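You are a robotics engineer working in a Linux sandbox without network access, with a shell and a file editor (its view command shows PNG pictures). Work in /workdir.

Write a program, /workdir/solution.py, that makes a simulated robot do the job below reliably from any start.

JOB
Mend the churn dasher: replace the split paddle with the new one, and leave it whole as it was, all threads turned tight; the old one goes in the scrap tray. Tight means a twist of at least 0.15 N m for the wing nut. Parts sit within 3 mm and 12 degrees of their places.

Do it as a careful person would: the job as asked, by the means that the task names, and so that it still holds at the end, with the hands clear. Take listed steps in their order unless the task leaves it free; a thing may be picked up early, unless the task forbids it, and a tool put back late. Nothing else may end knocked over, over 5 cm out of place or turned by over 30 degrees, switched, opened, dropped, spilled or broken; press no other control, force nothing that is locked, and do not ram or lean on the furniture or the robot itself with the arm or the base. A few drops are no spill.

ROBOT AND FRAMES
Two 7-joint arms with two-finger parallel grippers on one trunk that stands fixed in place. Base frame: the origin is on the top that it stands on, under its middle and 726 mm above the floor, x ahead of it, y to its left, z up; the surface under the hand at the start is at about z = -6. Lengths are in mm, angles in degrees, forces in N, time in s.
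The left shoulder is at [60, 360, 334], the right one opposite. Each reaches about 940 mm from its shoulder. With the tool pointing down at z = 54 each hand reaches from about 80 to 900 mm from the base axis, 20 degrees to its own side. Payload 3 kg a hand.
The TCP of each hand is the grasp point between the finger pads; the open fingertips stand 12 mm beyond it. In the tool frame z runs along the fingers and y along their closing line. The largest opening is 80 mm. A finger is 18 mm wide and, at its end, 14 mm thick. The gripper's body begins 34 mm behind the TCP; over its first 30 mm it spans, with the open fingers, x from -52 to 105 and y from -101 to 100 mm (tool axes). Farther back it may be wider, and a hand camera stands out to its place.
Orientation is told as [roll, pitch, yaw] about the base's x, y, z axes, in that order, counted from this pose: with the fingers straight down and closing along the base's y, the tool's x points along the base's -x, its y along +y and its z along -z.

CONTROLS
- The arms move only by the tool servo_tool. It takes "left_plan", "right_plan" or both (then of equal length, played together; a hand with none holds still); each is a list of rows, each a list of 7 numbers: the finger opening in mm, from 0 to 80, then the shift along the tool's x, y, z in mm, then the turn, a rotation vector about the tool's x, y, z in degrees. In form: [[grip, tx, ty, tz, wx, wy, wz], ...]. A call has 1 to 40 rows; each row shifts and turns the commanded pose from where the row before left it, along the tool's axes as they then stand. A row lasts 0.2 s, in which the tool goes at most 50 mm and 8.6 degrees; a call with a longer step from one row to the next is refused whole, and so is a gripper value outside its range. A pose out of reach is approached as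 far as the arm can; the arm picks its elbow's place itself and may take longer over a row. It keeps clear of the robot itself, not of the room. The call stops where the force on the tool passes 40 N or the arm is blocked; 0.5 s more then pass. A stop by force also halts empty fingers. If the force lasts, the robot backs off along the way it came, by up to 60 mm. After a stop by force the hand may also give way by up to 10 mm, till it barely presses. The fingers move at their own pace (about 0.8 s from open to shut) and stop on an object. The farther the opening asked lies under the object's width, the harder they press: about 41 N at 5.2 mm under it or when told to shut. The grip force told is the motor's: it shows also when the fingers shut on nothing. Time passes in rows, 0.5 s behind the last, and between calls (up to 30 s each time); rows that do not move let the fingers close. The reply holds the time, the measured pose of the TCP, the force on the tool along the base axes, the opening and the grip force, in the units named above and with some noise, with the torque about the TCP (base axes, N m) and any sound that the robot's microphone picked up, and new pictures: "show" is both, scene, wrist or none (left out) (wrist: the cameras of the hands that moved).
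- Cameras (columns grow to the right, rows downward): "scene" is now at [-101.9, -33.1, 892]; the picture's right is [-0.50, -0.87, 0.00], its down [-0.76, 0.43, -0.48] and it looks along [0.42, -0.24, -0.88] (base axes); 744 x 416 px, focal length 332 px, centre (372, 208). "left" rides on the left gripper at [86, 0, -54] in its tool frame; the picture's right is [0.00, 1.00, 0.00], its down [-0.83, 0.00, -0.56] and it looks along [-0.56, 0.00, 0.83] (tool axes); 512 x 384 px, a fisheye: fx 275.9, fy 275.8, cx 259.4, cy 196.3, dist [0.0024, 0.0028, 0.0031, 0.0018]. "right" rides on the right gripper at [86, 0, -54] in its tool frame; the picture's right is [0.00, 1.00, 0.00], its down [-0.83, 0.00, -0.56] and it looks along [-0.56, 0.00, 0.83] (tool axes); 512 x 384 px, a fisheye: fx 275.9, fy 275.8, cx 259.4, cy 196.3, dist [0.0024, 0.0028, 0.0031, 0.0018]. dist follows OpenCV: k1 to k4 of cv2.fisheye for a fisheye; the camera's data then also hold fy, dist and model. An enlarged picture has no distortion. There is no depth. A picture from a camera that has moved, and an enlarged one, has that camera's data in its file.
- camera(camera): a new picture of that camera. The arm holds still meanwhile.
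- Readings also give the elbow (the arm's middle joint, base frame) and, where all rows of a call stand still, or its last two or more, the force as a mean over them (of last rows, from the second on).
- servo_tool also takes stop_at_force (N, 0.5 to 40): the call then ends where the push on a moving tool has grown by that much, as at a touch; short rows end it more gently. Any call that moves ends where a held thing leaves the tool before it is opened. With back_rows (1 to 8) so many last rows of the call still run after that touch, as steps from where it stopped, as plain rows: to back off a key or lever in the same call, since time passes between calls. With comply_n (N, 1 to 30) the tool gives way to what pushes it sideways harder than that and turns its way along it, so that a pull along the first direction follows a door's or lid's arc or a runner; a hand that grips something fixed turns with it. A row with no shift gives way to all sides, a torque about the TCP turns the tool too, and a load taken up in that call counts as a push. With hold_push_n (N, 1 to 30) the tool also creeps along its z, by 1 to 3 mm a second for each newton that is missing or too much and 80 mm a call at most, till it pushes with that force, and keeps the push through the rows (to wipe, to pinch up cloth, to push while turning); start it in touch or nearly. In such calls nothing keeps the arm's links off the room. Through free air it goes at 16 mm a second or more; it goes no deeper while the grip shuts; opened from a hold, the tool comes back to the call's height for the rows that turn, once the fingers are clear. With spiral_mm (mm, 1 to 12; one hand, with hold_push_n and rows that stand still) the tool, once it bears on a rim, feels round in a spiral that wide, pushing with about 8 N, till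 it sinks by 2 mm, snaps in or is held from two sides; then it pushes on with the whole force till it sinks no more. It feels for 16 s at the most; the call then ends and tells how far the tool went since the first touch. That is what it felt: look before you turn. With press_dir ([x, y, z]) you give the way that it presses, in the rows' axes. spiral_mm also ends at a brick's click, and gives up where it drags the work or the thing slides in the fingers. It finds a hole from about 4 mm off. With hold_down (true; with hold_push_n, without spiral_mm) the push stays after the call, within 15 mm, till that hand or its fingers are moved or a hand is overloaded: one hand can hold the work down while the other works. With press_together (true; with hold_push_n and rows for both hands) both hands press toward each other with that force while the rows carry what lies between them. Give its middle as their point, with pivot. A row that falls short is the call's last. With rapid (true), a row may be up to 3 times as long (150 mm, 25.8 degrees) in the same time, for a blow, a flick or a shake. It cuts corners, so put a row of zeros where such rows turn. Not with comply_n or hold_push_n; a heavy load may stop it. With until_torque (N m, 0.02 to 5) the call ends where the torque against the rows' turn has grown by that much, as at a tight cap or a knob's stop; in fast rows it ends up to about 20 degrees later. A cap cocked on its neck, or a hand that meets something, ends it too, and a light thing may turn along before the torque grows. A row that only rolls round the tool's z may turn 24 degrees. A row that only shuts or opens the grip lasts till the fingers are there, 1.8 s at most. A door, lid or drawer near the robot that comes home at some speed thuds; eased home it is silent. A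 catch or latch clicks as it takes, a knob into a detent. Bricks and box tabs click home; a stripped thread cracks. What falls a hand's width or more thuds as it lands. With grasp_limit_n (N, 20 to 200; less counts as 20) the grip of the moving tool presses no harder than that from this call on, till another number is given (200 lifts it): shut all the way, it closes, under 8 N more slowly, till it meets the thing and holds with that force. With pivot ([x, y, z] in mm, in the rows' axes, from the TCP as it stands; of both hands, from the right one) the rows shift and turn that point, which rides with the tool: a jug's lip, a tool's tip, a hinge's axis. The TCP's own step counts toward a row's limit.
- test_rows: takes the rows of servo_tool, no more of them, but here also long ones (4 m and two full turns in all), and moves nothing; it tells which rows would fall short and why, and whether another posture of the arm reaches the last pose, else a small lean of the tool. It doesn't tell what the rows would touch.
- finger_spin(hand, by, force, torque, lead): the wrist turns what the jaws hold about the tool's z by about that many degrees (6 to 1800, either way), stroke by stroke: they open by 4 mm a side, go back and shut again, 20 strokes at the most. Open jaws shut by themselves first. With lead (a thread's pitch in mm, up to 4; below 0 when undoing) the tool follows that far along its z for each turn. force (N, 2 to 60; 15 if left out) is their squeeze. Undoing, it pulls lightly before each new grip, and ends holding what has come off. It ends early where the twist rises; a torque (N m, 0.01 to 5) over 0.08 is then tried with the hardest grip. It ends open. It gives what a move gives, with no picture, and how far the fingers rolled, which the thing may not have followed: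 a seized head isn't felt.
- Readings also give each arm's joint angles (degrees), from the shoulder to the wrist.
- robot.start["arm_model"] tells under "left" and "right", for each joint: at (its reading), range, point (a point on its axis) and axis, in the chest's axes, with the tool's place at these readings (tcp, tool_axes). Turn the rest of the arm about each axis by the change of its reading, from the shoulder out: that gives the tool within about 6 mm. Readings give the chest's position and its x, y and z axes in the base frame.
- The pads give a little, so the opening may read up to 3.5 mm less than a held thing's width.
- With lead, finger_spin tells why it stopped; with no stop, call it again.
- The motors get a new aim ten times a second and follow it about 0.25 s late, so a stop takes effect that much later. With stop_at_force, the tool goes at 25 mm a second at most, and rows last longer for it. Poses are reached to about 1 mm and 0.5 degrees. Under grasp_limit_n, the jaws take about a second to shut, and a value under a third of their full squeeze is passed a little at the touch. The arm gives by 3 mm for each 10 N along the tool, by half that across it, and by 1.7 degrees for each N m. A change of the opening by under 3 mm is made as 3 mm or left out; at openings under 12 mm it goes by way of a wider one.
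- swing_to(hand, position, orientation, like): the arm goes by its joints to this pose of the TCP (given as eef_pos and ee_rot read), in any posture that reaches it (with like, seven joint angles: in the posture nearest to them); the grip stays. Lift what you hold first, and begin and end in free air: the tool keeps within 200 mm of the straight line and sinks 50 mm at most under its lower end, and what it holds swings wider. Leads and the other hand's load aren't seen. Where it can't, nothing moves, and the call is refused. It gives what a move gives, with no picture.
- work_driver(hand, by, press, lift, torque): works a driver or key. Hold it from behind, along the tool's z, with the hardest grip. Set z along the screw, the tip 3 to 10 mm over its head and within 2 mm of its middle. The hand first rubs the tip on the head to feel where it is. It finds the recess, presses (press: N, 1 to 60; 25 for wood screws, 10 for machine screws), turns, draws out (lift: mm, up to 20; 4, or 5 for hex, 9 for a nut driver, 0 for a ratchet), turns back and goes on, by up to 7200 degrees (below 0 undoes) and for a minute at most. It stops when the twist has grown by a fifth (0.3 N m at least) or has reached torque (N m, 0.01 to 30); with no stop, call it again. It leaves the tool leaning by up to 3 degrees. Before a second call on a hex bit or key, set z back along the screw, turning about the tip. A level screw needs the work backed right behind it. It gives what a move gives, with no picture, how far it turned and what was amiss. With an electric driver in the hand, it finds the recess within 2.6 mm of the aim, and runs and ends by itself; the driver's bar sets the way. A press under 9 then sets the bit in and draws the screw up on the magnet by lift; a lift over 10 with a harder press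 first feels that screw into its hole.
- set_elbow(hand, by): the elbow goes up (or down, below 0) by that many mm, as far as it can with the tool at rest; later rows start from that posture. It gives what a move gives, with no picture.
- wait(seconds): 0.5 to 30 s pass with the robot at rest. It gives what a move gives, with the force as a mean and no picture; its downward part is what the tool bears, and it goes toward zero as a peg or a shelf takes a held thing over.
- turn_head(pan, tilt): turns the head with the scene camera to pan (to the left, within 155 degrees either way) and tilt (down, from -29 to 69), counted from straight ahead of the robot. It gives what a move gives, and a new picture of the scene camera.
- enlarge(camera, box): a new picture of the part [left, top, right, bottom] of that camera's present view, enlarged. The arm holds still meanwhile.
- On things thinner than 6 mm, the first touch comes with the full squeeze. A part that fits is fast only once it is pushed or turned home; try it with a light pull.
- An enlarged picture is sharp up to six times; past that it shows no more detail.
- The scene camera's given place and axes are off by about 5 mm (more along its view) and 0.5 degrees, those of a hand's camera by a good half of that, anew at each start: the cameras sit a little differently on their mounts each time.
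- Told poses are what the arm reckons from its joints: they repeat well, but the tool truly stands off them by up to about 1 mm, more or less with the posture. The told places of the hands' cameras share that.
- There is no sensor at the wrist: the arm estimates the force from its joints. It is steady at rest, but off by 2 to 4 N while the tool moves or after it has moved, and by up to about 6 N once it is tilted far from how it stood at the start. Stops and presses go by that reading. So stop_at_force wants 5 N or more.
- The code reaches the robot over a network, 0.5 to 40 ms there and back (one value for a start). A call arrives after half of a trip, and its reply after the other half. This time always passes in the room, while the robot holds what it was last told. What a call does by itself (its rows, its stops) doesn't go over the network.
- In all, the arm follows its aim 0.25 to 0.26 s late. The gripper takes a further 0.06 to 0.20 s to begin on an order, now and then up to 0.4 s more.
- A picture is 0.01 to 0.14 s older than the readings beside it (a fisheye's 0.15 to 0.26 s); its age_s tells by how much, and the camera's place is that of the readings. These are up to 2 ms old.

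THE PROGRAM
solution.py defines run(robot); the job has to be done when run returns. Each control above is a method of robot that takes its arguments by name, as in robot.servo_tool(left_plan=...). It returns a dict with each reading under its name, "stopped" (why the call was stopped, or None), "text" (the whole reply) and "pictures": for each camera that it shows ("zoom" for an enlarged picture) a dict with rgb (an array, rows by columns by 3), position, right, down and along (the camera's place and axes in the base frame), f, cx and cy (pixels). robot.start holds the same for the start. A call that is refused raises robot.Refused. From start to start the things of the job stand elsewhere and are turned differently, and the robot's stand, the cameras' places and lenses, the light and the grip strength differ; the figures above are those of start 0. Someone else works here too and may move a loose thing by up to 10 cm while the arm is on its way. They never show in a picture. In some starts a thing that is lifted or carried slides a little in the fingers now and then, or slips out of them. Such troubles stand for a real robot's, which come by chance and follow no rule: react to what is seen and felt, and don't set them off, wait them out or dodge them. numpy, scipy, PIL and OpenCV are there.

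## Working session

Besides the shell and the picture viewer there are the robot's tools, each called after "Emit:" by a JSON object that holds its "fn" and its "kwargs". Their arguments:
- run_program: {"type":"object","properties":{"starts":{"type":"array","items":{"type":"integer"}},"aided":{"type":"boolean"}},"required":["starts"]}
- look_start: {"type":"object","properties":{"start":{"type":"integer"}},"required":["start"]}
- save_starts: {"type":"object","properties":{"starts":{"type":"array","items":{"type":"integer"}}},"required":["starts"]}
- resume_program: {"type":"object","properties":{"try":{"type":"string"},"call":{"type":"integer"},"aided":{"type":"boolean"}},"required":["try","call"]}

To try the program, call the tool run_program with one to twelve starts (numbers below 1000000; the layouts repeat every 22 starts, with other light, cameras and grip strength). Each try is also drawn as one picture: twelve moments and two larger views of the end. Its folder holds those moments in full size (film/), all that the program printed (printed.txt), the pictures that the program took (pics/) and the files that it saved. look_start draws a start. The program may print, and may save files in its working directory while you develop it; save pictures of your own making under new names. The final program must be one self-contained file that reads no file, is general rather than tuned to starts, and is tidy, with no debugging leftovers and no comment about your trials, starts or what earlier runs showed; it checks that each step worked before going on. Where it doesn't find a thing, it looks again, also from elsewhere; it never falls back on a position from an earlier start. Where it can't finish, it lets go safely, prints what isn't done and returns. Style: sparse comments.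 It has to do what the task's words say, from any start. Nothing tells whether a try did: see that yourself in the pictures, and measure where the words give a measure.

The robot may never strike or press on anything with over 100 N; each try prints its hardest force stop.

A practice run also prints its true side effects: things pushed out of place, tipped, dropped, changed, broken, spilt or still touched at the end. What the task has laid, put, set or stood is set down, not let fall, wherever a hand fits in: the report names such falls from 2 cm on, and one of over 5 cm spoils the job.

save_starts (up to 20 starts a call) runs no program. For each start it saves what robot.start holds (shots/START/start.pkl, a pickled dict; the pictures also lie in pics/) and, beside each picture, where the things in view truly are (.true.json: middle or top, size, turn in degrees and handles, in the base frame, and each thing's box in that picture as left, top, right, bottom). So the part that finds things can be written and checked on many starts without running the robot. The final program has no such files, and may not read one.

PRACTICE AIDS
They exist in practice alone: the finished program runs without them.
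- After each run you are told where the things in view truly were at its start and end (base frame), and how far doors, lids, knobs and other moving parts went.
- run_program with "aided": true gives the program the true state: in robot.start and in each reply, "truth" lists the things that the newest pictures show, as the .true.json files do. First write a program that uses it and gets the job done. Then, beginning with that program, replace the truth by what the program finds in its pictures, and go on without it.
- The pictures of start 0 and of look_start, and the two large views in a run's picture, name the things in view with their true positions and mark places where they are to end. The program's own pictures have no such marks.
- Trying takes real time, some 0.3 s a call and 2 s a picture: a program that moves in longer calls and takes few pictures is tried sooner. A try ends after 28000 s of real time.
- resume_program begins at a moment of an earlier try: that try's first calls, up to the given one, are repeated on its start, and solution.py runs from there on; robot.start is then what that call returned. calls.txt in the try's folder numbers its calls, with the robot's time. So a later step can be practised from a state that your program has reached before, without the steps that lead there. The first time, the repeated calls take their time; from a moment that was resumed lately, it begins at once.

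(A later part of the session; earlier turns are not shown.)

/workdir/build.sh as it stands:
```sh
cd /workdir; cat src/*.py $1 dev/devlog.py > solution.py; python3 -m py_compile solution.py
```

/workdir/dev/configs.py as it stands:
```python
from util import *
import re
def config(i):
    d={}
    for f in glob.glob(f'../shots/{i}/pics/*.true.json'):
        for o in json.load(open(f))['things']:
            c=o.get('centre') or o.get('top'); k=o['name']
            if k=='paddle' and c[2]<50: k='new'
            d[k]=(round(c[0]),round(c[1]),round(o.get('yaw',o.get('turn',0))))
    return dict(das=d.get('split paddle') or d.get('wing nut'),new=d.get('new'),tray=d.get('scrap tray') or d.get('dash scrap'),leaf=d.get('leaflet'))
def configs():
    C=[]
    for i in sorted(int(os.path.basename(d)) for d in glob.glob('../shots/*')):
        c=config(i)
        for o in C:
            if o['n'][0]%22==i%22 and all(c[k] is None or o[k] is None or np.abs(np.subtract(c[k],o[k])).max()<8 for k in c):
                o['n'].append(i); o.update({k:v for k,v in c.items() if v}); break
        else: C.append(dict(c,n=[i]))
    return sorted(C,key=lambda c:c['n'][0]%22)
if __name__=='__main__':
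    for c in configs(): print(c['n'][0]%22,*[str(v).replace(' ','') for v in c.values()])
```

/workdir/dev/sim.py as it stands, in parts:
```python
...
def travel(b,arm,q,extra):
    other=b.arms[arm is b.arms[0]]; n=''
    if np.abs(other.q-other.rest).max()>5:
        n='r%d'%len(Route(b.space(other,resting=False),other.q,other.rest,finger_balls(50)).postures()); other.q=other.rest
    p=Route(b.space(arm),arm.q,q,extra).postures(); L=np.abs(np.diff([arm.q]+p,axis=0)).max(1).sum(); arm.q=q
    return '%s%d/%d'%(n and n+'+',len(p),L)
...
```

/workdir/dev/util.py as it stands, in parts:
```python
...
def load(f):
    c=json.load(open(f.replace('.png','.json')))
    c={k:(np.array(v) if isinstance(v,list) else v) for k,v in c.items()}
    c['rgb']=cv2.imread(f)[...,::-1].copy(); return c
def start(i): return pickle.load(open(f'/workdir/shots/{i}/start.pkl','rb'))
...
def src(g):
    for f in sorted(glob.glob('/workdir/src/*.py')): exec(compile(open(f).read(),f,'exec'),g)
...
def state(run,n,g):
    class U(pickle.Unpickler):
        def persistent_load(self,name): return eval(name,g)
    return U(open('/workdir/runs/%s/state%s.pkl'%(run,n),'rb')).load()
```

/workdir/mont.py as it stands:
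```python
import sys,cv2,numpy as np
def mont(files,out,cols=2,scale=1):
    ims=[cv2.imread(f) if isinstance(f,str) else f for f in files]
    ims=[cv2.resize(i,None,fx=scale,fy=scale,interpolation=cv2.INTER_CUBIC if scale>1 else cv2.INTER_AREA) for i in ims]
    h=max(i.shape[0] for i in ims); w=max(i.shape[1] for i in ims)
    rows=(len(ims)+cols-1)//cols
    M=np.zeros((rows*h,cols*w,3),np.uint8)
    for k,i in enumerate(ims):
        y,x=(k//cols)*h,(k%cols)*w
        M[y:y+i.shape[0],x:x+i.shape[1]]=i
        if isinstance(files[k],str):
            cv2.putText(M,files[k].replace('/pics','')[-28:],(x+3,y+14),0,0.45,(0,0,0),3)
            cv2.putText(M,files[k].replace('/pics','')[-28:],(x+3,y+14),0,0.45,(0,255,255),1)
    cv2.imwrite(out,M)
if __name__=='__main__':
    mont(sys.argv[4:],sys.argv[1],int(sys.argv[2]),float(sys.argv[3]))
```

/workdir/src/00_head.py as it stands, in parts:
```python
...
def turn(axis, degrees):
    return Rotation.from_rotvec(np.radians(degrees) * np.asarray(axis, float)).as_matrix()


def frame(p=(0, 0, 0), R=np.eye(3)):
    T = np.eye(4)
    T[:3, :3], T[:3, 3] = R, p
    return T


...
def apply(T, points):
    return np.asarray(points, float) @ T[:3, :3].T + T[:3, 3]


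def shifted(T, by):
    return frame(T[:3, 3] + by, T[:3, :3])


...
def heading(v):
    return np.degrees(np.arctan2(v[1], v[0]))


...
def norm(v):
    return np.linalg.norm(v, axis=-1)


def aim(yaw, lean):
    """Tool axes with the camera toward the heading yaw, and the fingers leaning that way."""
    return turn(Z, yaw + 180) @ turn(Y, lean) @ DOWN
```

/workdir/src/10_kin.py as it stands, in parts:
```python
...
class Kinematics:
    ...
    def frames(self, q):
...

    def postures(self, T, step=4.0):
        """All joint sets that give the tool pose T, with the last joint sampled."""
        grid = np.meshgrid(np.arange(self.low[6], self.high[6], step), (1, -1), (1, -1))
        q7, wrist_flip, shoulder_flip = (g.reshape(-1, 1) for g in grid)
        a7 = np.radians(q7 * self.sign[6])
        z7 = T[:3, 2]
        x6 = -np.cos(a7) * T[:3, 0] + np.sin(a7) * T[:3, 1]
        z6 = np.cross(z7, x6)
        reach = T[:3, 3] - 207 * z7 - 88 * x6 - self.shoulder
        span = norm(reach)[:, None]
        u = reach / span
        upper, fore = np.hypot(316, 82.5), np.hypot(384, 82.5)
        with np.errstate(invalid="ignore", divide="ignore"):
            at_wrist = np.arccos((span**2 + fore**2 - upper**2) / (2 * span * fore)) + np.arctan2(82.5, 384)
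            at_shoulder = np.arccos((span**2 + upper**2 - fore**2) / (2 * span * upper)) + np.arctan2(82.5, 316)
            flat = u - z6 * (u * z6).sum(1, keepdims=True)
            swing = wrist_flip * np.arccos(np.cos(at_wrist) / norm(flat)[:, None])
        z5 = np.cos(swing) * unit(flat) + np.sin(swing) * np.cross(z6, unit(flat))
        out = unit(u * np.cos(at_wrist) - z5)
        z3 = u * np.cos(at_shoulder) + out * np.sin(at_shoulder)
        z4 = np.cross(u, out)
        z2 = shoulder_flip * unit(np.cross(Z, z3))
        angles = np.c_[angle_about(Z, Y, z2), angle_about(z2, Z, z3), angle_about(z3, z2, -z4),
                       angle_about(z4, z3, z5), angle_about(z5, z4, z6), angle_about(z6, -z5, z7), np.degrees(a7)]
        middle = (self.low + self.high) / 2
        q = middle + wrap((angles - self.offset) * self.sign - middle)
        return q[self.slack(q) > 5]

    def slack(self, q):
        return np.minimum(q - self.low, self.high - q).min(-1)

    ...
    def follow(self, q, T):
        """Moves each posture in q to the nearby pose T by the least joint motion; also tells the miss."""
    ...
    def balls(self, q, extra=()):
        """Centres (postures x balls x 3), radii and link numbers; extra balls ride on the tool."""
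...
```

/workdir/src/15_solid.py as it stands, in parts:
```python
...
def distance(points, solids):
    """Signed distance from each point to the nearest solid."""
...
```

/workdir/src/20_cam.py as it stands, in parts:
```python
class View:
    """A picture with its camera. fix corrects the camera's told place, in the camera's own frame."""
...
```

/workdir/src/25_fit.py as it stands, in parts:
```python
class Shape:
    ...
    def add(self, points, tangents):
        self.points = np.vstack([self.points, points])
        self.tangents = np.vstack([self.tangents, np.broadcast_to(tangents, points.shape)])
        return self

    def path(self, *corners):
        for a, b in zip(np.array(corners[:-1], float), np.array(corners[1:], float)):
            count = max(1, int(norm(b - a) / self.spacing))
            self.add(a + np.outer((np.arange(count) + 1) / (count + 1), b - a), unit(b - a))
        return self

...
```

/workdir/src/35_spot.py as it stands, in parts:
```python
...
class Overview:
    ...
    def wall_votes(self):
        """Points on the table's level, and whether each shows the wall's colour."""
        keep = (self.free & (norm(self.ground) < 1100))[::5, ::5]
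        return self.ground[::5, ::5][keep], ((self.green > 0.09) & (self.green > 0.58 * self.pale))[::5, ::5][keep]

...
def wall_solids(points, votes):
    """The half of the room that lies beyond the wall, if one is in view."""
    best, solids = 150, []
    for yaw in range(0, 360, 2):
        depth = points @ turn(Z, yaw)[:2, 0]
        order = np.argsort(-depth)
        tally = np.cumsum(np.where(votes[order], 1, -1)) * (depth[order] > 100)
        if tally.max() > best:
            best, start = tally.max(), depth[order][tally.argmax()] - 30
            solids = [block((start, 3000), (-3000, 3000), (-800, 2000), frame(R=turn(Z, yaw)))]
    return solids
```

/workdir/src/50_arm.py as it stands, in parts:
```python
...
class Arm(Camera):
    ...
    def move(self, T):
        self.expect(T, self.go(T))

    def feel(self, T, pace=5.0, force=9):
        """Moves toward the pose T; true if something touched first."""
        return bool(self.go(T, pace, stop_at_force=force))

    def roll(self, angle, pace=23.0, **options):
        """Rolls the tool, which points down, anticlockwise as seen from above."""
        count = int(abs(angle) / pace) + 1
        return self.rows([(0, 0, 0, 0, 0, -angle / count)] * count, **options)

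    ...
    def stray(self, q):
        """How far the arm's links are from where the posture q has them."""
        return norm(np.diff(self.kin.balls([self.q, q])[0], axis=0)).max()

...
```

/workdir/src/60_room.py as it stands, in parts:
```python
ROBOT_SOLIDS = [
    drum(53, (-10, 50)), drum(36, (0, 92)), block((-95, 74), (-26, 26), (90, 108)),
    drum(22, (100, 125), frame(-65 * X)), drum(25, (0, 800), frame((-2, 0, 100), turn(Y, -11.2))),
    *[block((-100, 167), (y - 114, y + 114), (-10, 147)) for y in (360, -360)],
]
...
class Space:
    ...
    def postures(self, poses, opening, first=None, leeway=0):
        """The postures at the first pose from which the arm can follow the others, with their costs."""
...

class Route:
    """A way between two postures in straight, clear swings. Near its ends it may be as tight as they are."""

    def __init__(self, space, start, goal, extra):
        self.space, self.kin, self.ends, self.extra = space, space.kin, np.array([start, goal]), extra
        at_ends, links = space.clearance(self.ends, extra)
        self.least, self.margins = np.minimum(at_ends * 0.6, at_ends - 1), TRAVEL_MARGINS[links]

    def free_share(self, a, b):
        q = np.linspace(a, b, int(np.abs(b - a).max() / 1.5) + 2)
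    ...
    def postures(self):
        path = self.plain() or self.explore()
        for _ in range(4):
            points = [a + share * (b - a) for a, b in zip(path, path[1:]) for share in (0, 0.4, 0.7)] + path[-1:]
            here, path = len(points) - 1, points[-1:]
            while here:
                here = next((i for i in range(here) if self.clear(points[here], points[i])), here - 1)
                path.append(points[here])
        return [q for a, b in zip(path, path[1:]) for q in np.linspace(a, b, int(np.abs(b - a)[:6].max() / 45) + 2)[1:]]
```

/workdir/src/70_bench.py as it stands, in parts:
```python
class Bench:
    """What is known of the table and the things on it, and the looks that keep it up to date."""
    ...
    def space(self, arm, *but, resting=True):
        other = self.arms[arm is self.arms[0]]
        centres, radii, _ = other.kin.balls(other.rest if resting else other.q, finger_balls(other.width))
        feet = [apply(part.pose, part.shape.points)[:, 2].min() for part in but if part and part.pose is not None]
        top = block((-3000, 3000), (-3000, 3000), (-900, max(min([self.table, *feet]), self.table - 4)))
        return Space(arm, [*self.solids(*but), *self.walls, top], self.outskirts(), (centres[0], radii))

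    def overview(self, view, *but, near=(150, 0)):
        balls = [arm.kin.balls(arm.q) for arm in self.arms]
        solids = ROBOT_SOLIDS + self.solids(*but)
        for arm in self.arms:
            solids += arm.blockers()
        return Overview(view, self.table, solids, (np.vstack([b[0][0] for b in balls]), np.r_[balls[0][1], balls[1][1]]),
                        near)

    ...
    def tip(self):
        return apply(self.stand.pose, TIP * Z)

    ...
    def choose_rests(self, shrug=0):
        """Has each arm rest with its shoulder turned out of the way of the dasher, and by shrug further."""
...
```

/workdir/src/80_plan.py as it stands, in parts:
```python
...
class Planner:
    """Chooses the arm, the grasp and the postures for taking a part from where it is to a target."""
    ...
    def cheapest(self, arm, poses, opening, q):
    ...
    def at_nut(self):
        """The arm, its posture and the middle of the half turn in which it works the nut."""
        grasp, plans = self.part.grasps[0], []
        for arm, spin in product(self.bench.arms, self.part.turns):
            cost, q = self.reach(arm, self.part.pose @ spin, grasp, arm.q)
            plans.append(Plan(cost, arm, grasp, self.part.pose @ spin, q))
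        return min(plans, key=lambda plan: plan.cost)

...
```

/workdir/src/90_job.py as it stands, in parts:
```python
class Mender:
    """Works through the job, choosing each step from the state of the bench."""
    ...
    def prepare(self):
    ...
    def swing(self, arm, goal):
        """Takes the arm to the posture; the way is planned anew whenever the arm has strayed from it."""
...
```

```bash
cd /workdir && cat > dev/e22.py <<'E'


def run(robot):
    m = Mender(robot); b = m.bench
    m.prepare()
    arm = b.arms[0]
    def show(tag, pred=None):
        c, r, l = arm.kin.balls(arm.q)
        print(tag, arm.q.round(), None if pred is None else pred.round(), 'mast', (distance(c, ROBOT_SOLIDS)[0] - r)[l > 0].min().round(), 'wall', (distance(c, b.walls)[0] - r).min().round(), (arm.T[:3,3]-b.tip()).round(1))
    q = np.array([-7, 25, 90, 142, -38, 45, -45.])
    T = arm.kin.frames(q)[-1][0]
    T = frame(b.tip() + 65 * Z, aim(heading(T[:3, 0]), 0))
    m.travel(arm, arm.kin.follow(q, T)[0][0]); show('there')
    arm.move(shifted(T, -30 * Z)); show('down')
    try:
      for a in (90, 20, 20, 20, 20, 15, -90, -90, 180, -180):
        p = arm.q
        for s in np.linspace(0, a, 7)[1:]:
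            p = arm.kin.follow(p, frame(arm.T[:3, 3], turn(Z, s) @ arm.T[:3, :3]))[0][0]
        arm.roll(a); show(a, p)
    except Setback as e:
        show(e)
    arm.move(shifted(arm.T, 50 * Z))
    W, h, _ = b.walls[0]; n = W[:3, 0]; d = apply(W, -h * X) @ n
    b.workplace = []
    arm = b.arms[1]
    for z in (330, 450, 600):
        P = Planner(b, None)
        for along in (250, 350, 150, 450):
            T = frame(n * (d - 60) + np.cross(n, Z) * along + z * Z, aim(heading(n), 90))
            c, q = P.cheapest(arm, [T], 80, arm.q)
            if q is not None and arm.kin.follow(q, shifted(T, 160 * n))[1][0] < 1: break
        else:
            print('none', z); continue
        m.travel(arm, q)
        try:
            t = arm.feel(shifted(T, 190 * n), 5, 7)
        except Setback: t = 'short'
        print('wall', z, t, arm.T[:3, 3] @ n + 12 - d, arm.force)
        arm.move(T)
E
sh build.sh dev/e22.py
```

```text
(no output)
```

Emit:
{"fn": "run_program", "kwargs": {"starts": [1062], "aided": true}}

```text
start 1062: the program ran to its end; ended at 118 s after 58 calls; force stops 0; side effects: none; picture: runs/066_start1062/film.png
truly, at the start (base frame, mm): paddle middle [203.0, -280.0, 13.0], turned -110.0 degrees; paddle middle [97.0, -97.0, 143.0], turned 45.0 degrees; wing nut middle [97.0, -97.0, 179.0], turned -45.0 degrees; split paddle middle [97.0, -97.0, 93.0], turned -45.0 degrees; dash scrap top [442.0, -383.0, -1.0], turned -28.0 degrees; leaflet middle [429.0, -22.0, 128.0], turned -31.0 degrees; scrap tray middle [442.0, -383.0, 13.0], turned -28.0 degrees
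truly, at the end (base frame, mm): paddle middle [203.0, -280.0, 13.0], turned -110.0 degrees; paddle middle [97.0, -97.0, 143.0], turned 45.0 degrees; wing nut middle [97.0, -97.0, 179.0], turned -45.0 degrees; split paddle middle [97.0, -97.0, 93.0], turned -45.0 degrees; dash scrap top [442.0, -383.0, -1.0], turned -28.0 degrees
there [-21.  26. 107. 140. -32.  53. -48.] None mast 41.0 wall 41.0 [-0.  -0.3 65.5]
down [-16.  24. 100. 142. -32.  47. -49.] None mast 36.0 wall 56.0 [-0.   0.7 34.1]
90 [-28.  11. 113. 143. -15.  42.  29.] [-31.  11. 115. 144. -14.  42.  29.] mast 13.0 wall 105.0 [-0.1  0.3 34.1]
20 [-33.  10. 117. 143. -12.  42.  47.] [-32.  10. 116. 143. -13.  42.  48.] mast 11.0 wall 112.0 [ 0.5  1.  34.2]
20 [-35.   9. 120. 143. -11.  42.  67.] [-36.   9. 120. 143. -11.  42.  66.] mast 9.0 wall 115.0 [-0.2  0.9 34.2]
20 [-37.   9. 121. 143. -11.  42.  86.] [-38.   9. 122. 144. -10.  42.  86.] mast 9.0 wall 117.0 [ 0.7  0.9 34.2]
20 [-38.   8. 123. 144. -10.  41. 105.] [-39.   8. 124. 144. -10.  41. 105.] mast 8.0 wall 118.0 [ 0.5  0.8 34. ]
15 [-45.   7. 130. 143.  -8.  42. 119.] [-43.   7. 128. 144.  -8.  41. 119.] mast 6.0 wall 126.0 [ 0.2  0.6 34.1]
-90 [-34.   9. 118. 143. -12.  42.  31.] [-35.   9. 120. 143. -12.  42.  32.] mast 10.0 wall 115.0 [-0.2 -0.1 34.9]
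-90 [-19.  18. 103. 142. -24.  45. -50.] [-20.  17. 104. 142. -24.  45. -50.] mast 25.0 wall 78.0 [ 0.2  0.2 34.7]
180 [-42.   8. 127. 143.  -9.  42. 120.] [-46.   7. 131. 144.  -9.  41. 119.] mast 6.0 wall 123.0 [ 0.3  0.5 34.8]
-180 [-20.  17. 104. 142. -24.  44. -50.] [-18.  21. 102. 142. -29.  46. -45.] mast 23.0 wall 81.0 [-0.4  0.2 34.4]
wall 330 True 84.95909008098516 [0.4 0.3 0.9]
wall 450 True 85.16748759212288 [0.9 0.5 1. ]
wall 600 False 142.77773314606128 [0.3 2.  0.9]
```

```bash
cd /workdir/dev && cat > t53.py <<'E'
from util import *
src(globals())
from configs import configs
import collections
class R: pass
r=R(); r.start=start(0); b=Bench(r)
for a in b.arms: a.q=a.rest; a.T=a.kin.frames(a.q)[-1][0]
C=configs(); out=collections.defaultdict(list); done=set()
for d in sorted(glob.glob('../runs/*_start*'),reverse=True):
    n=int(d.split('start')[1])
    if n in done or int(d[8:11])<40: continue
    fs=sorted(glob.glob(d+'/pics/*scene.png'))[1:4]
    if len(fs)<3: continue
    done.add(n)
    votes=[b.overview(View(load(f))).wall_votes() for f in fs]
    w=wall_solids(*map(np.concatenate,zip(*votes)))
    key=next((c['n'][0] for c in C if n in c['n']),n%22)
    out[key].append('%d:%s'%(n,'%d/%d'%(apply(w[0][0],-w[0][1]*X)@w[0][0][:3,0]+30,round(heading(w[0][0][:3,0]))) if w else None))
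for k in sorted(out,key=lambda k:k%22): print(k,*out[k])
E
python3 t53.py
```

```text
0 110:559/50
2 112:523/52
114 136:627/-42 114:633/-46
6 1062:534/44 1040:527/46 6:515/48 28:750/-48
160 160:768/-48
7 7:834/-14
140 1064:815/-6 1042:826/-10 162:830/-8 140:822/-10
8 8:536/46
120 1000:593/-50 164:538/-50 120:598/-48
11 1001:853/26 121:756/4
12 1002:867/-32 12:736/-6
122 122:769/-36
13 1003:748/-4 13:838/20
14 1004:557/-42 14:548/-42
15 1005:552/52 15:550/52
16 1006:900/22 16:846/-4
17 1007:541/56 17:542/54
107 107:858/-18 129:874/-20
19 19:876/-16
20 20:849/-12
21 21:462/178
```

```bash
cd /workdir && python3 - <<'E'
import sys; sys.path.insert(0,'dev'); from ed import *
sub('10_kin',
('''    def postures(self, T, step=4.0):
        """All joint sets that give the tool pose T, with the last joint sampled."""
        grid = np.meshgrid(np.arange(self.low[6], self.high[6], step), (1, -1), (1, -1))''','''    def postures(self, T):
        """An even sample of all the joint sets that give the tool pose T."""
        grid = np.meshgrid(np.arange(self.low[6], self.high[6], 0.5), (1, -1), (1, -1))'''),
('''        return q[self.slack(q) > 5]
''','''        q = q[self.slack(q) > 5]
        return q[np.unique(np.round(q / (25, 5, 25, 10, 15, 15, 15)), axis=0, return_index=True)[1]]
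'''))
sub('35_spot',('''[tally.argmax()] - 30''','''[tally.argmax()] - 10'''))
E
cd dev; python3 - <<'E'
from util import *
src(globals())
m=state('064_start1062',20,globals()); b=m.bench
b.walls=[(shifted(T,20*T[:3,0]),h,r) for T,h,r in b.walls]
for T in (frame((97,-97,190),aim(0,0)),frame((400,100,20),aim(30,0)),frame((400,100,20),aim(200,45)),frame((300,-100,100),aim(100,45))):
    t=time.time(); q=b.arms[0].kin.postures(T); print(len(q),len(np.unique(np.round(q[:,6]/4))),time.time()-t)
for shrug in (-30,0,30):
    b.choose_rests(shrug); p=Planner(b,b.nut).at_nut(); print(p.cost,p.pick)
E
cat > e21.py <<'E'


def run(robot):
    m = Mender(robot); b = m.bench
    for arm in b.arms:
        for q in ((arm.q + arm.rest) / 2, arm.rest):
            arm.swing(q, b.space(arm, resting=False))
    arm = b.arms[0]
    for a, goal in (((17.31,-22.75,11.7,119,19.35,81.7,11.75),(3.7,-60,0,90,0,110,0)), ((-4.87,-31.15,27,111.75,3.85,88.7,5.5),(3.7,-60,0,100,0,100,0)),
                    ((42.7,-38.7,29.1,54.7,-9,133.3,-85.5),(19.42,-67.58,44.35,59.78,-3.02,122.92,-92.87)), ((40,-35,40,80,-15,107,0),(41,-78,48,87,-21,107,28))):
        for n in (1,2,4):
            a = np.array(a, float); goal = np.array(goal, float)
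            try:
                m.swing(arm, a); out = []
                for q in np.linspace(a, goal, n + 1)[1:]:
                    arm.swing(q, b.space(arm, resting=False)); F = arm.kin.frames(q)
                    out.append((round(arm.stray(q)), (F[3][0,:3,3]-arm.kin.shoulder).round().tolist(), round(norm((F[4][0,:3,3]-arm.kin.shoulder)[:2]))))
                print(goal, n, *out)
            except Setback as e:
                print(goal, a, e)
E
sh ../build.sh dev/e21.py
```

```text
78 25 0.0036873817443847656
86 22 0.0031321048736572266
79 21 0.0030002593994140625
84 22 0.0031430721282958984
12.113623252228809 [-11.1130881   32.50758807  96.16890221 140.96913436 -42.85245476  51.77658684 -79.        ]
12.113623252228809 [-11.1130881   32.50758807  96.16890221 140.96913436 -42.85245476  51.77658684 -79.        ]
12.113623252228809 [-11.1130881   32.50758807  96.16890221 140.96913436 -42.85245476  51.77658684 -79.        ]
```

Emit:
{"fn": "run_program", "kwargs": {"starts": [140], "aided": true}}

```text
start 140: the program ran to its end; ended at 88 s after 53 calls; force stops 0; side effects: none; picture: runs/067_start140/film.png
truly, at the start (base frame, mm): paddle middle [363.0, 231.0, 15.0], turned -111.0 degrees; spacer middle [242.0, 414.0, 120.0], turned -88.0 degrees; paddle middle [242.0, 414.0, 145.0], turned 2.0 degrees; brass collar middle [242.0, 414.0, 167.0], turned -88.0 degrees; wing nut middle [242.0, 414.0, 181.0], turned -88.0 degrees; split paddle middle [242.0, 414.0, 95.0], turned -88.0 degrees; dash scrap top [216.0, -168.0, 1.0], turned -76.0 degrees; leaflet middle [560.0, 235.0, 130.0], turned -75.0 degrees
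truly, at the end (base frame, mm): paddle middle [363.0, 231.0, 15.0], turned -111.0 degrees; spacer middle [242.0, 414.0, 120.0], turned -88.0 degrees; paddle middle [242.0, 414.0, 145.0], turned 2.0 degrees; brass collar middle [242.0, 414.0, 167.0], turned -88.0 degrees; wing nut middle [242.0, 414.0, 181.0], turned -88.0 degrees; split paddle middle [242.0, 414.0, 95.0], turned -88.0 degrees; dash scrap top [216.0, -168.0, 1.0], turned -76.0 degrees
[  3.7 -60.    0.   90.    0.  110.    0. ] 1 (348, [-232.0, 15.0, 229.0], 112)
[  3.7 -60.    0.   90.    0.  110.    0. ] 2 (1, [-146.0, 19.0, 291.0], 164) (105, [-232.0, 15.0, 229.0], 112)
[  3.7 -60.    0.   90.    0.  110.    0. ] 4 (2, [-99.0, 11.0, 311.0], 270) (1, [-146.0, 19.0, 291.0], 164) (1, [-191.0, 20.0, 264.0], 38) (1, [-232.0, 15.0, 229.0], 112)
[  3.7 -60.    0.  100.    0.  100.    0. ] 1 (438, [-232.0, 15.0, 229.0], 49)
[  3.7 -60.    0.  100.    0.  100.    0. ] 2 (3, [-169.0, -21.0, 278.0], 160) (3, [-232.0, 15.0, 229.0], 49)
[  3.7 -60.    0.  100.    0.  100.    0. ] 4 (3, [-134.0, -35.0, 296.0], 243) (3, [-169.0, -21.0, 278.0], 160) (3, [-202.0, -4.0, 256.0], 68) (3, [-232.0, 15.0, 229.0], 49)
[ 19.42 -67.58  44.35  59.78  -3.02 122.92 -92.87] 1 (246, [-273.0, 35.0, 175.0], 507)
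[ 19.42 -67.58  44.35  59.78  -3.02 122.92 -92.87] 2 (4, [-208.0, 68.0, 242.0], 370) (3, [-273.0, 35.0, 175.0], 507)
[ 19.42 -67.58  44.35  59.78  -3.02 122.92 -92.87] 4 (2, [-170.0, 71.0, 270.0], 295) (3, [-208.0, 68.0, 242.0], 370) (3, [-243.0, 55.0, 211.0], 442) (4, [-273.0, 35.0, 175.0], 507)
[ 41. -78.  48.  87. -21. 107.  28.] [ 40. -35.  40.  80. -15. 107.   0.] the left arm has no room to go on from here
[ 41. -78.  48.  87. -21. 107.  28.] [ 40. -35.  40.  80. -15. 107.   0.] the left arm has no room to go on from here
[ 41. -78.  48.  87. -21. 107.  28.] [ 40. -35.  40.  80. -15. 107.   0.] the left arm has no room to go on from here
```

```bash
cd /workdir && python3 - <<'E'
import sys; sys.path.insert(0,'dev'); from ed import *
sub('10_kin',('(25, 5, 25, 10, 15, 15, 15)','(35, 5, 35, 15, 20, 20, 20)'))
sub('60_room',
('''        return [q for a, b in zip(path, path[1:]) for q in np.linspace(a, b, int(np.abs(b - a)[:6].max() / 45) + 2)[1:]]
''','''        return [q for a, b in zip(path, path[1:]) for q in stops(a, b)]
'''),
('''class Route:
''','''def stops(a, b):
    """Postures on the swing from a to b, near enough for the arm to keep to it: nearer with the upper arm far down."""
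    pace = 45 if max(abs(a[1]), abs(b[1])) < 52 else 18
    return np.linspace(a, b, int(np.abs(b - a)[:6].max() / pace) + 2)[1:]


class Route:
'''))
E
grep -v "truth\|swing" runs/064_start1005/log.txt | grep -B22 -A16 SETBACK | cut -c1-150;  grep -v "truth" runs/064_start1042/log.txt | grep -B6 -A6 SETBACK | cut -c1-170; cd dev;  export OMP_NUM_THREADS=1; (python3 sim2.py 6 140 0 1 2 3 4 114 5 7 8 9 10 120 > /tmp/a.txt 2>&1 &  python3 sim2.py 11 12 122 13 14 15 16 17 18 19 107 20 21 > /tmp/b.txt 2>&1; wait); cat /tmp/a.txt /tmp/b.txt | sed 's/ ([^)]*)//g'
```

```text
 350.1 #224 held new paddle 0.88 [ 0.74 -0.48 -0.33] [ 0.    0.13 -0.  ]
 351.9 #226 hover [ 0.41 -0.28  4.62]
 352.6 #227 hover [-0.69 -0.38  3.82]
 353.3 #228 hover [0.41 0.92 1.72]
 355.6 #229 entered 7.48 [ 0.01 -0.48 95.02] [-1.2  0.7 -0.7]
 361.8 #231 lowered True [-0.09 -0.48  0.02] [-0.6 -0.2 -0.2]
 369.5 #235 sight new paddle 0.82 [ 0.63 -1.    0.18] -0.48
 369.5 #235 plan spacer 3.74 left [ 0.  0. 15.] -0.71 [123.47 -78.18 110.35]
 374.9 #240 sight spacer 0.7 [-0.12 -0.09 -0.13] 0.0
 376.9 #243 sight spacer 0.74 [0.13 0.08 0.2 ] 0.0
 382.3 #247 gripped 23.2 [ 0.08 -0.21  0.29]
 388.0 #251 shaft 0.61 [123.8  -78.36  -5.35] -38.58 2
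 388.0 #251 tip 0.91 [ 0.03 -0.07  0.01]
 389.1 #253 near/far 0.74 0.71
 389.1 #253 held spacer 0.74 [-0.27  0.51 -0.57] [0.   0.33 0.  ]
 390.8 #255 hover [-0.05  0.34  5.67]
 391.6 #256 hover [ 0.25 -0.06  2.37]
 392.3 #257 hover [ 0.35 -0.06  2.27]
 394.8 #258 entered 6.73 [-0.55  0.44 60.07] [-0.5  0.2 -2. ]
 396.8 #259 bumped [ 1.55 -1.06 33.67] [ 3.1 -3.1 -3.6]
 397.8 #260 bumped [ 1.55 -0.96 31.97] [ 3.1 -4.4 -6.7]
 398.9 #261 bumped [ 1.55 -0.96 31.57] [ 2.2 -3.4 -1.8]
 401.8 #262 SETBACK the spacer did not go down to its seat
 401.8 #262 plan spacer 1.79 left [ 0.18 -0.51 15.57] -0.71 [123.82 -78.43 110.36]
 405.2 #266 shaft 0.59 [123.51 -78.32  -5.34] -38.57 2
 405.2 #266 tip 0.9 [ 0.03 -0.1   0.01]
 406.3 #268 near/far 0.79 0.79
 406.3 #268 held spacer 0.79 [-1.69 -0.29 -1.45] [-0.   -4.61  0.  ]
 408.0 #270 hover [ 0.48 -0.4   5.71]
 408.7 #271 hover [-0.52  0.5   3.11]
 409.4 #272 hover [-0.62 -0.1   1.31]
 411.8 #273 entered 6.69 [ 0.48  0.2  60.11] [-0.6  1.1 -1.7]
 416.5 #275 lowered True [ 0.48 -0.2   0.21] [-0.9  0.   0.6]
 422.8 #279 sight spacer 0.53 [ 0.41 -0.26  0.64] 0.0
 422.8 #279 plan upper paddle 4.83 left [ 0.  0. 27.] -0.77 [123.54 -78.42 124.72]
 428.9 #284 sight upper paddle 0.98 [-0.03  0.16  0.16] 0.03
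 431.0 #287 sight upper paddle 0.96 [-0.26 -0.16 -0.16] -0.03
 436.3 #291 gripped 20.0 [-0.23 -0.01 -0.14]
 444.8 #297 shaft 0.51 [123.56 -78.24  -4.88] -38.01 2
 310.7 #200 shaft 0.62 [242.41 413.22  -2.74] -88.6 2
 310.7 #200 tip 0.66 [-0.11  0.11 -0.05]
 319.6 #204 gripped 7.0 [ 0.33 -0.14  0.08]
 326.9 #206 swing right [   7.04   40.85   81.55   92.99  -91.37   49.83 -146.93] 2.97 13.15 [   7.8   38.    78.6   93.   -88.4   47.4 -147. ]
 329.2 #207 swing right [ -26.82   14.5    90.5   124.78 -120.94   12.76 -119.97] 1.7 9.18 [ -26.5   12.8   89.9  124.4 -121.4   11.8 -118.4]
 329.2 #208 REFUSED swing_to it found no way there; nothing moved
 329.2 #208 SETBACK the right arm has no room to go on from here
 329.2 #208 plan split paddle 7.42 right [38. -0. 42.] -1.0 [ 207.39 -148.      1.07]
 332.1 #209 swing right [ -48.28  -10.91   91.46  158.95 -151.48  -23.35  -53.  ] 1.46 3.62 [ -46.9  -11.5   90.   159.2 -150.4  -23.5  -54. ]
 333.1 #211 sight scrap tray 0.75 [ 4.49 -2.54 -0.24] -0.64
 334.1 #213 near/far 0.78 0.78
 334.1 #213 held split paddle 0.78 [-0.08  0.03 -0.74] [-0.   -0.35 -0.  ]
 340.1 #216 lowered True [-0.54  0.94 -0.23] [0.2 0.5 3.3]
6 50s [85, 24] | wing  l0 21 | brass l45 8 | upper r45 10 | space r45 10 | split l25 8 | new p l25 12 | space r45 7 | upper r45 6 | brass r45 6 | wing  l0 19
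140 20s [-1, 24] | wing  r0 17 | brass r45 7 | upper l45 8 | space l45 8 | split r0 31 | new p r0 25 | space r45 6 | upper l45 7 | brass l45 6 | wing  r0 17
0 33s [24, 24] | wing  l0 9 | brass l45 7 | upper l25 8 | space l45 9 | split l25 11 | new p l25 6 | space l45 6 | upper l25 6 | brass l45 8 | wing  l0 7
1 27s [24, 24] | wing  r0 5 | brass r45 6 | upper r0 6 | space r45 7 | split l40 11 | new p r0 14 | space r45 6 | upper r0 4 | brass r45 5 | wing  r0 3
2 40s [83, 24] | wing  r0 14 | brass r45 7 | upper r40 6 | space r45 8 | split l25 9 | split r45 8 | new p l45 8 | space l45 5 | upper r40 7 | brass r45 5 | wing  r0 12
3 22s [82, 24] | wing  l0 8 | brass l45 4 | upper l40 6 | space l45 6 | split l25 7 | new p l25 8 | space l45 4 | upper l40 4 | brass l45 4 | wing  l0 6
4 29s [24, 68] | wing  l0 12 | brass l45 7 | upper l45 7 | space l45 8 | split l45 8 | new p l25 7 | space l45 6 | upper l45 4 | brass l45 5 | wing  l0 10
114 29s [24, 24] | wing  l0 7 | brass l45 6 | upper l40 7 | space l45 7 | split l25 6 | new p l25 6 | space l45 4 | upper l40 5 | brass l45 4 | wing  l0 5
5 36s [24, 24] | wing  r0 5 | brass r45 5 | upper r40 5 | space r45 6 | split r45 8 | new p l25 13 | space l45 4 | upper l40 5 | brass l45 4 | wing  r0 5
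7 26s [24, 24] | wing  r0 5 | brass r45 6 | upper r0 8 | space r45 9 | split r0 13 | new p r0 9 | space r45 6 | upper r0 6 | brass r45 4 | wing  r0 4
8 31s [84, 24] | wing  l0 17 | brass l45 5 | upper l40 6 | space l45 8 | split l40 8 | split r0 6 | new p l25 6 | space l45 6 | upper l40 5 | brass l45 4 | wing  l0 14
9 23s [24, 24] | wing  r0 4 | brass r45 5 | upper r40 5 | space r45 6 | split r25 9 | new p r25 5 | space r45 5 | upper r40 4 | brass r45 4 | wing  r0 3
10 30s [24, 24] | wing  l0 5 | brass l45 5 | upper l40 6 | space l45 7 | split l40 7 | new p l25 7 | space l45 5 | upper l40 4 | brass l45 4 | wing  l0 4
120 30s [24, 66] | wing  l0 8 | brass l45 6 | upper l40 7 | space l45 7 | split r25 7 | new p r25 7 | space l45 7 | upper l40 5 | brass l45 4 | wing  l0 6
11 32s [24, 24] | wing  r0 4 | brass r45 4 | upper r45 5 | space r45 5 | split r25 7 | new p r0 11 | space r45 5 | upper r45 4 | brass r45 3 | wing  r0 3
12 24s [24, 24] | wing  r0 4 | brass r45 5 | upper r40 5 | space r45 5 | split r45 9 | new p r25 5 | space r45 5 | upper r40 4 | brass r45 3 | wing  r0 3
122 74s [24, 24] | wing  r0 5 | brass r45 5 | upper r25 5 | space r45 5 | split r0 19 | new p r0 16 | space r45 6 | upper r25 4 | brass r45 3 | wing  r0 4
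13 35s [24, 24] | wing  r0 5 | brass r45 5 | upper r25 5 | space r45 7 | split r40 8 | new p r40 5 | space r45 5 | upper r25 4 | brass r45 5 | wing  r0 4
14 31s [24, 66] | wing  l0 8 | brass l45 7 | upper l40 9 | space l45 9 | split r25 8 | new p r0 9 | space l45 7 | upper l25 6 | brass l45 5 | wing  l0 6
15 33s [81, 24] | wing  l0 11 | brass l45 6 | upper l40 7 | space l45 7 | split l25 6 | new p l45 5 | space l45 4 | upper l40 5 | brass l45 4 | wing  l0 9
16 26s [24, 24] | wing  r0 5 | brass r45 5 | upper r40 5 | space r45 7 | split r45 9 | new p l40 7 | space l45 5 | upper l40 6 | brass l45 4 | wing  r0 5
17 24s [82, 24] | wing  l0 11 | brass l45 5 | upper l40 6 | space l45 6 | split l25 7 | new p l40 5 | space l45 5 | upper l40 4 | brass l45 4 | wing  l0 10
18 35s [83, 24] | wing  r0 13 | brass r45 7 | upper r40 7 | space r45 8 | split l45 9 | new p l25 6 | space l45 5 | upper l0 6 | brass l45 5 | wing  l0 11
19 35s [24, 24] | wing  r0 5 | brass r45 5 | upper r40 5 | space r45 5 | split r45 9 | new p l25 9 | space l45 5 | upper l40 5 | brass l45 4 | wing  r0 5
107 33s [24, 24] | wing  r0 4 | brass r45 5 | upper r40 5 | space r45 6 | split r45 8 | new p r60 11 | new p r25 7 | space r45 5 | upper r40 4 | brass r45 4 | wing  r0 3
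20 31s [24, 24] | wing  r0 5 | brass r45 6 | upper r25 5 | space r45 6 | split r45 7 | new p r40 5 | space r45 5 | upper r25 4 | brass r45 4 | wing  r0 4
21 21s [24, 87] | wing  l0 7 | brass l45 6 | upper l40 7 | space l45 8 | split r25 14 | new p l40 11 | space l45 5 | upper l40 3 | brass l45 4 | wing  l0 4
```

```bash
cd /workdir && sh build.sh
```

```text
(no output)
```

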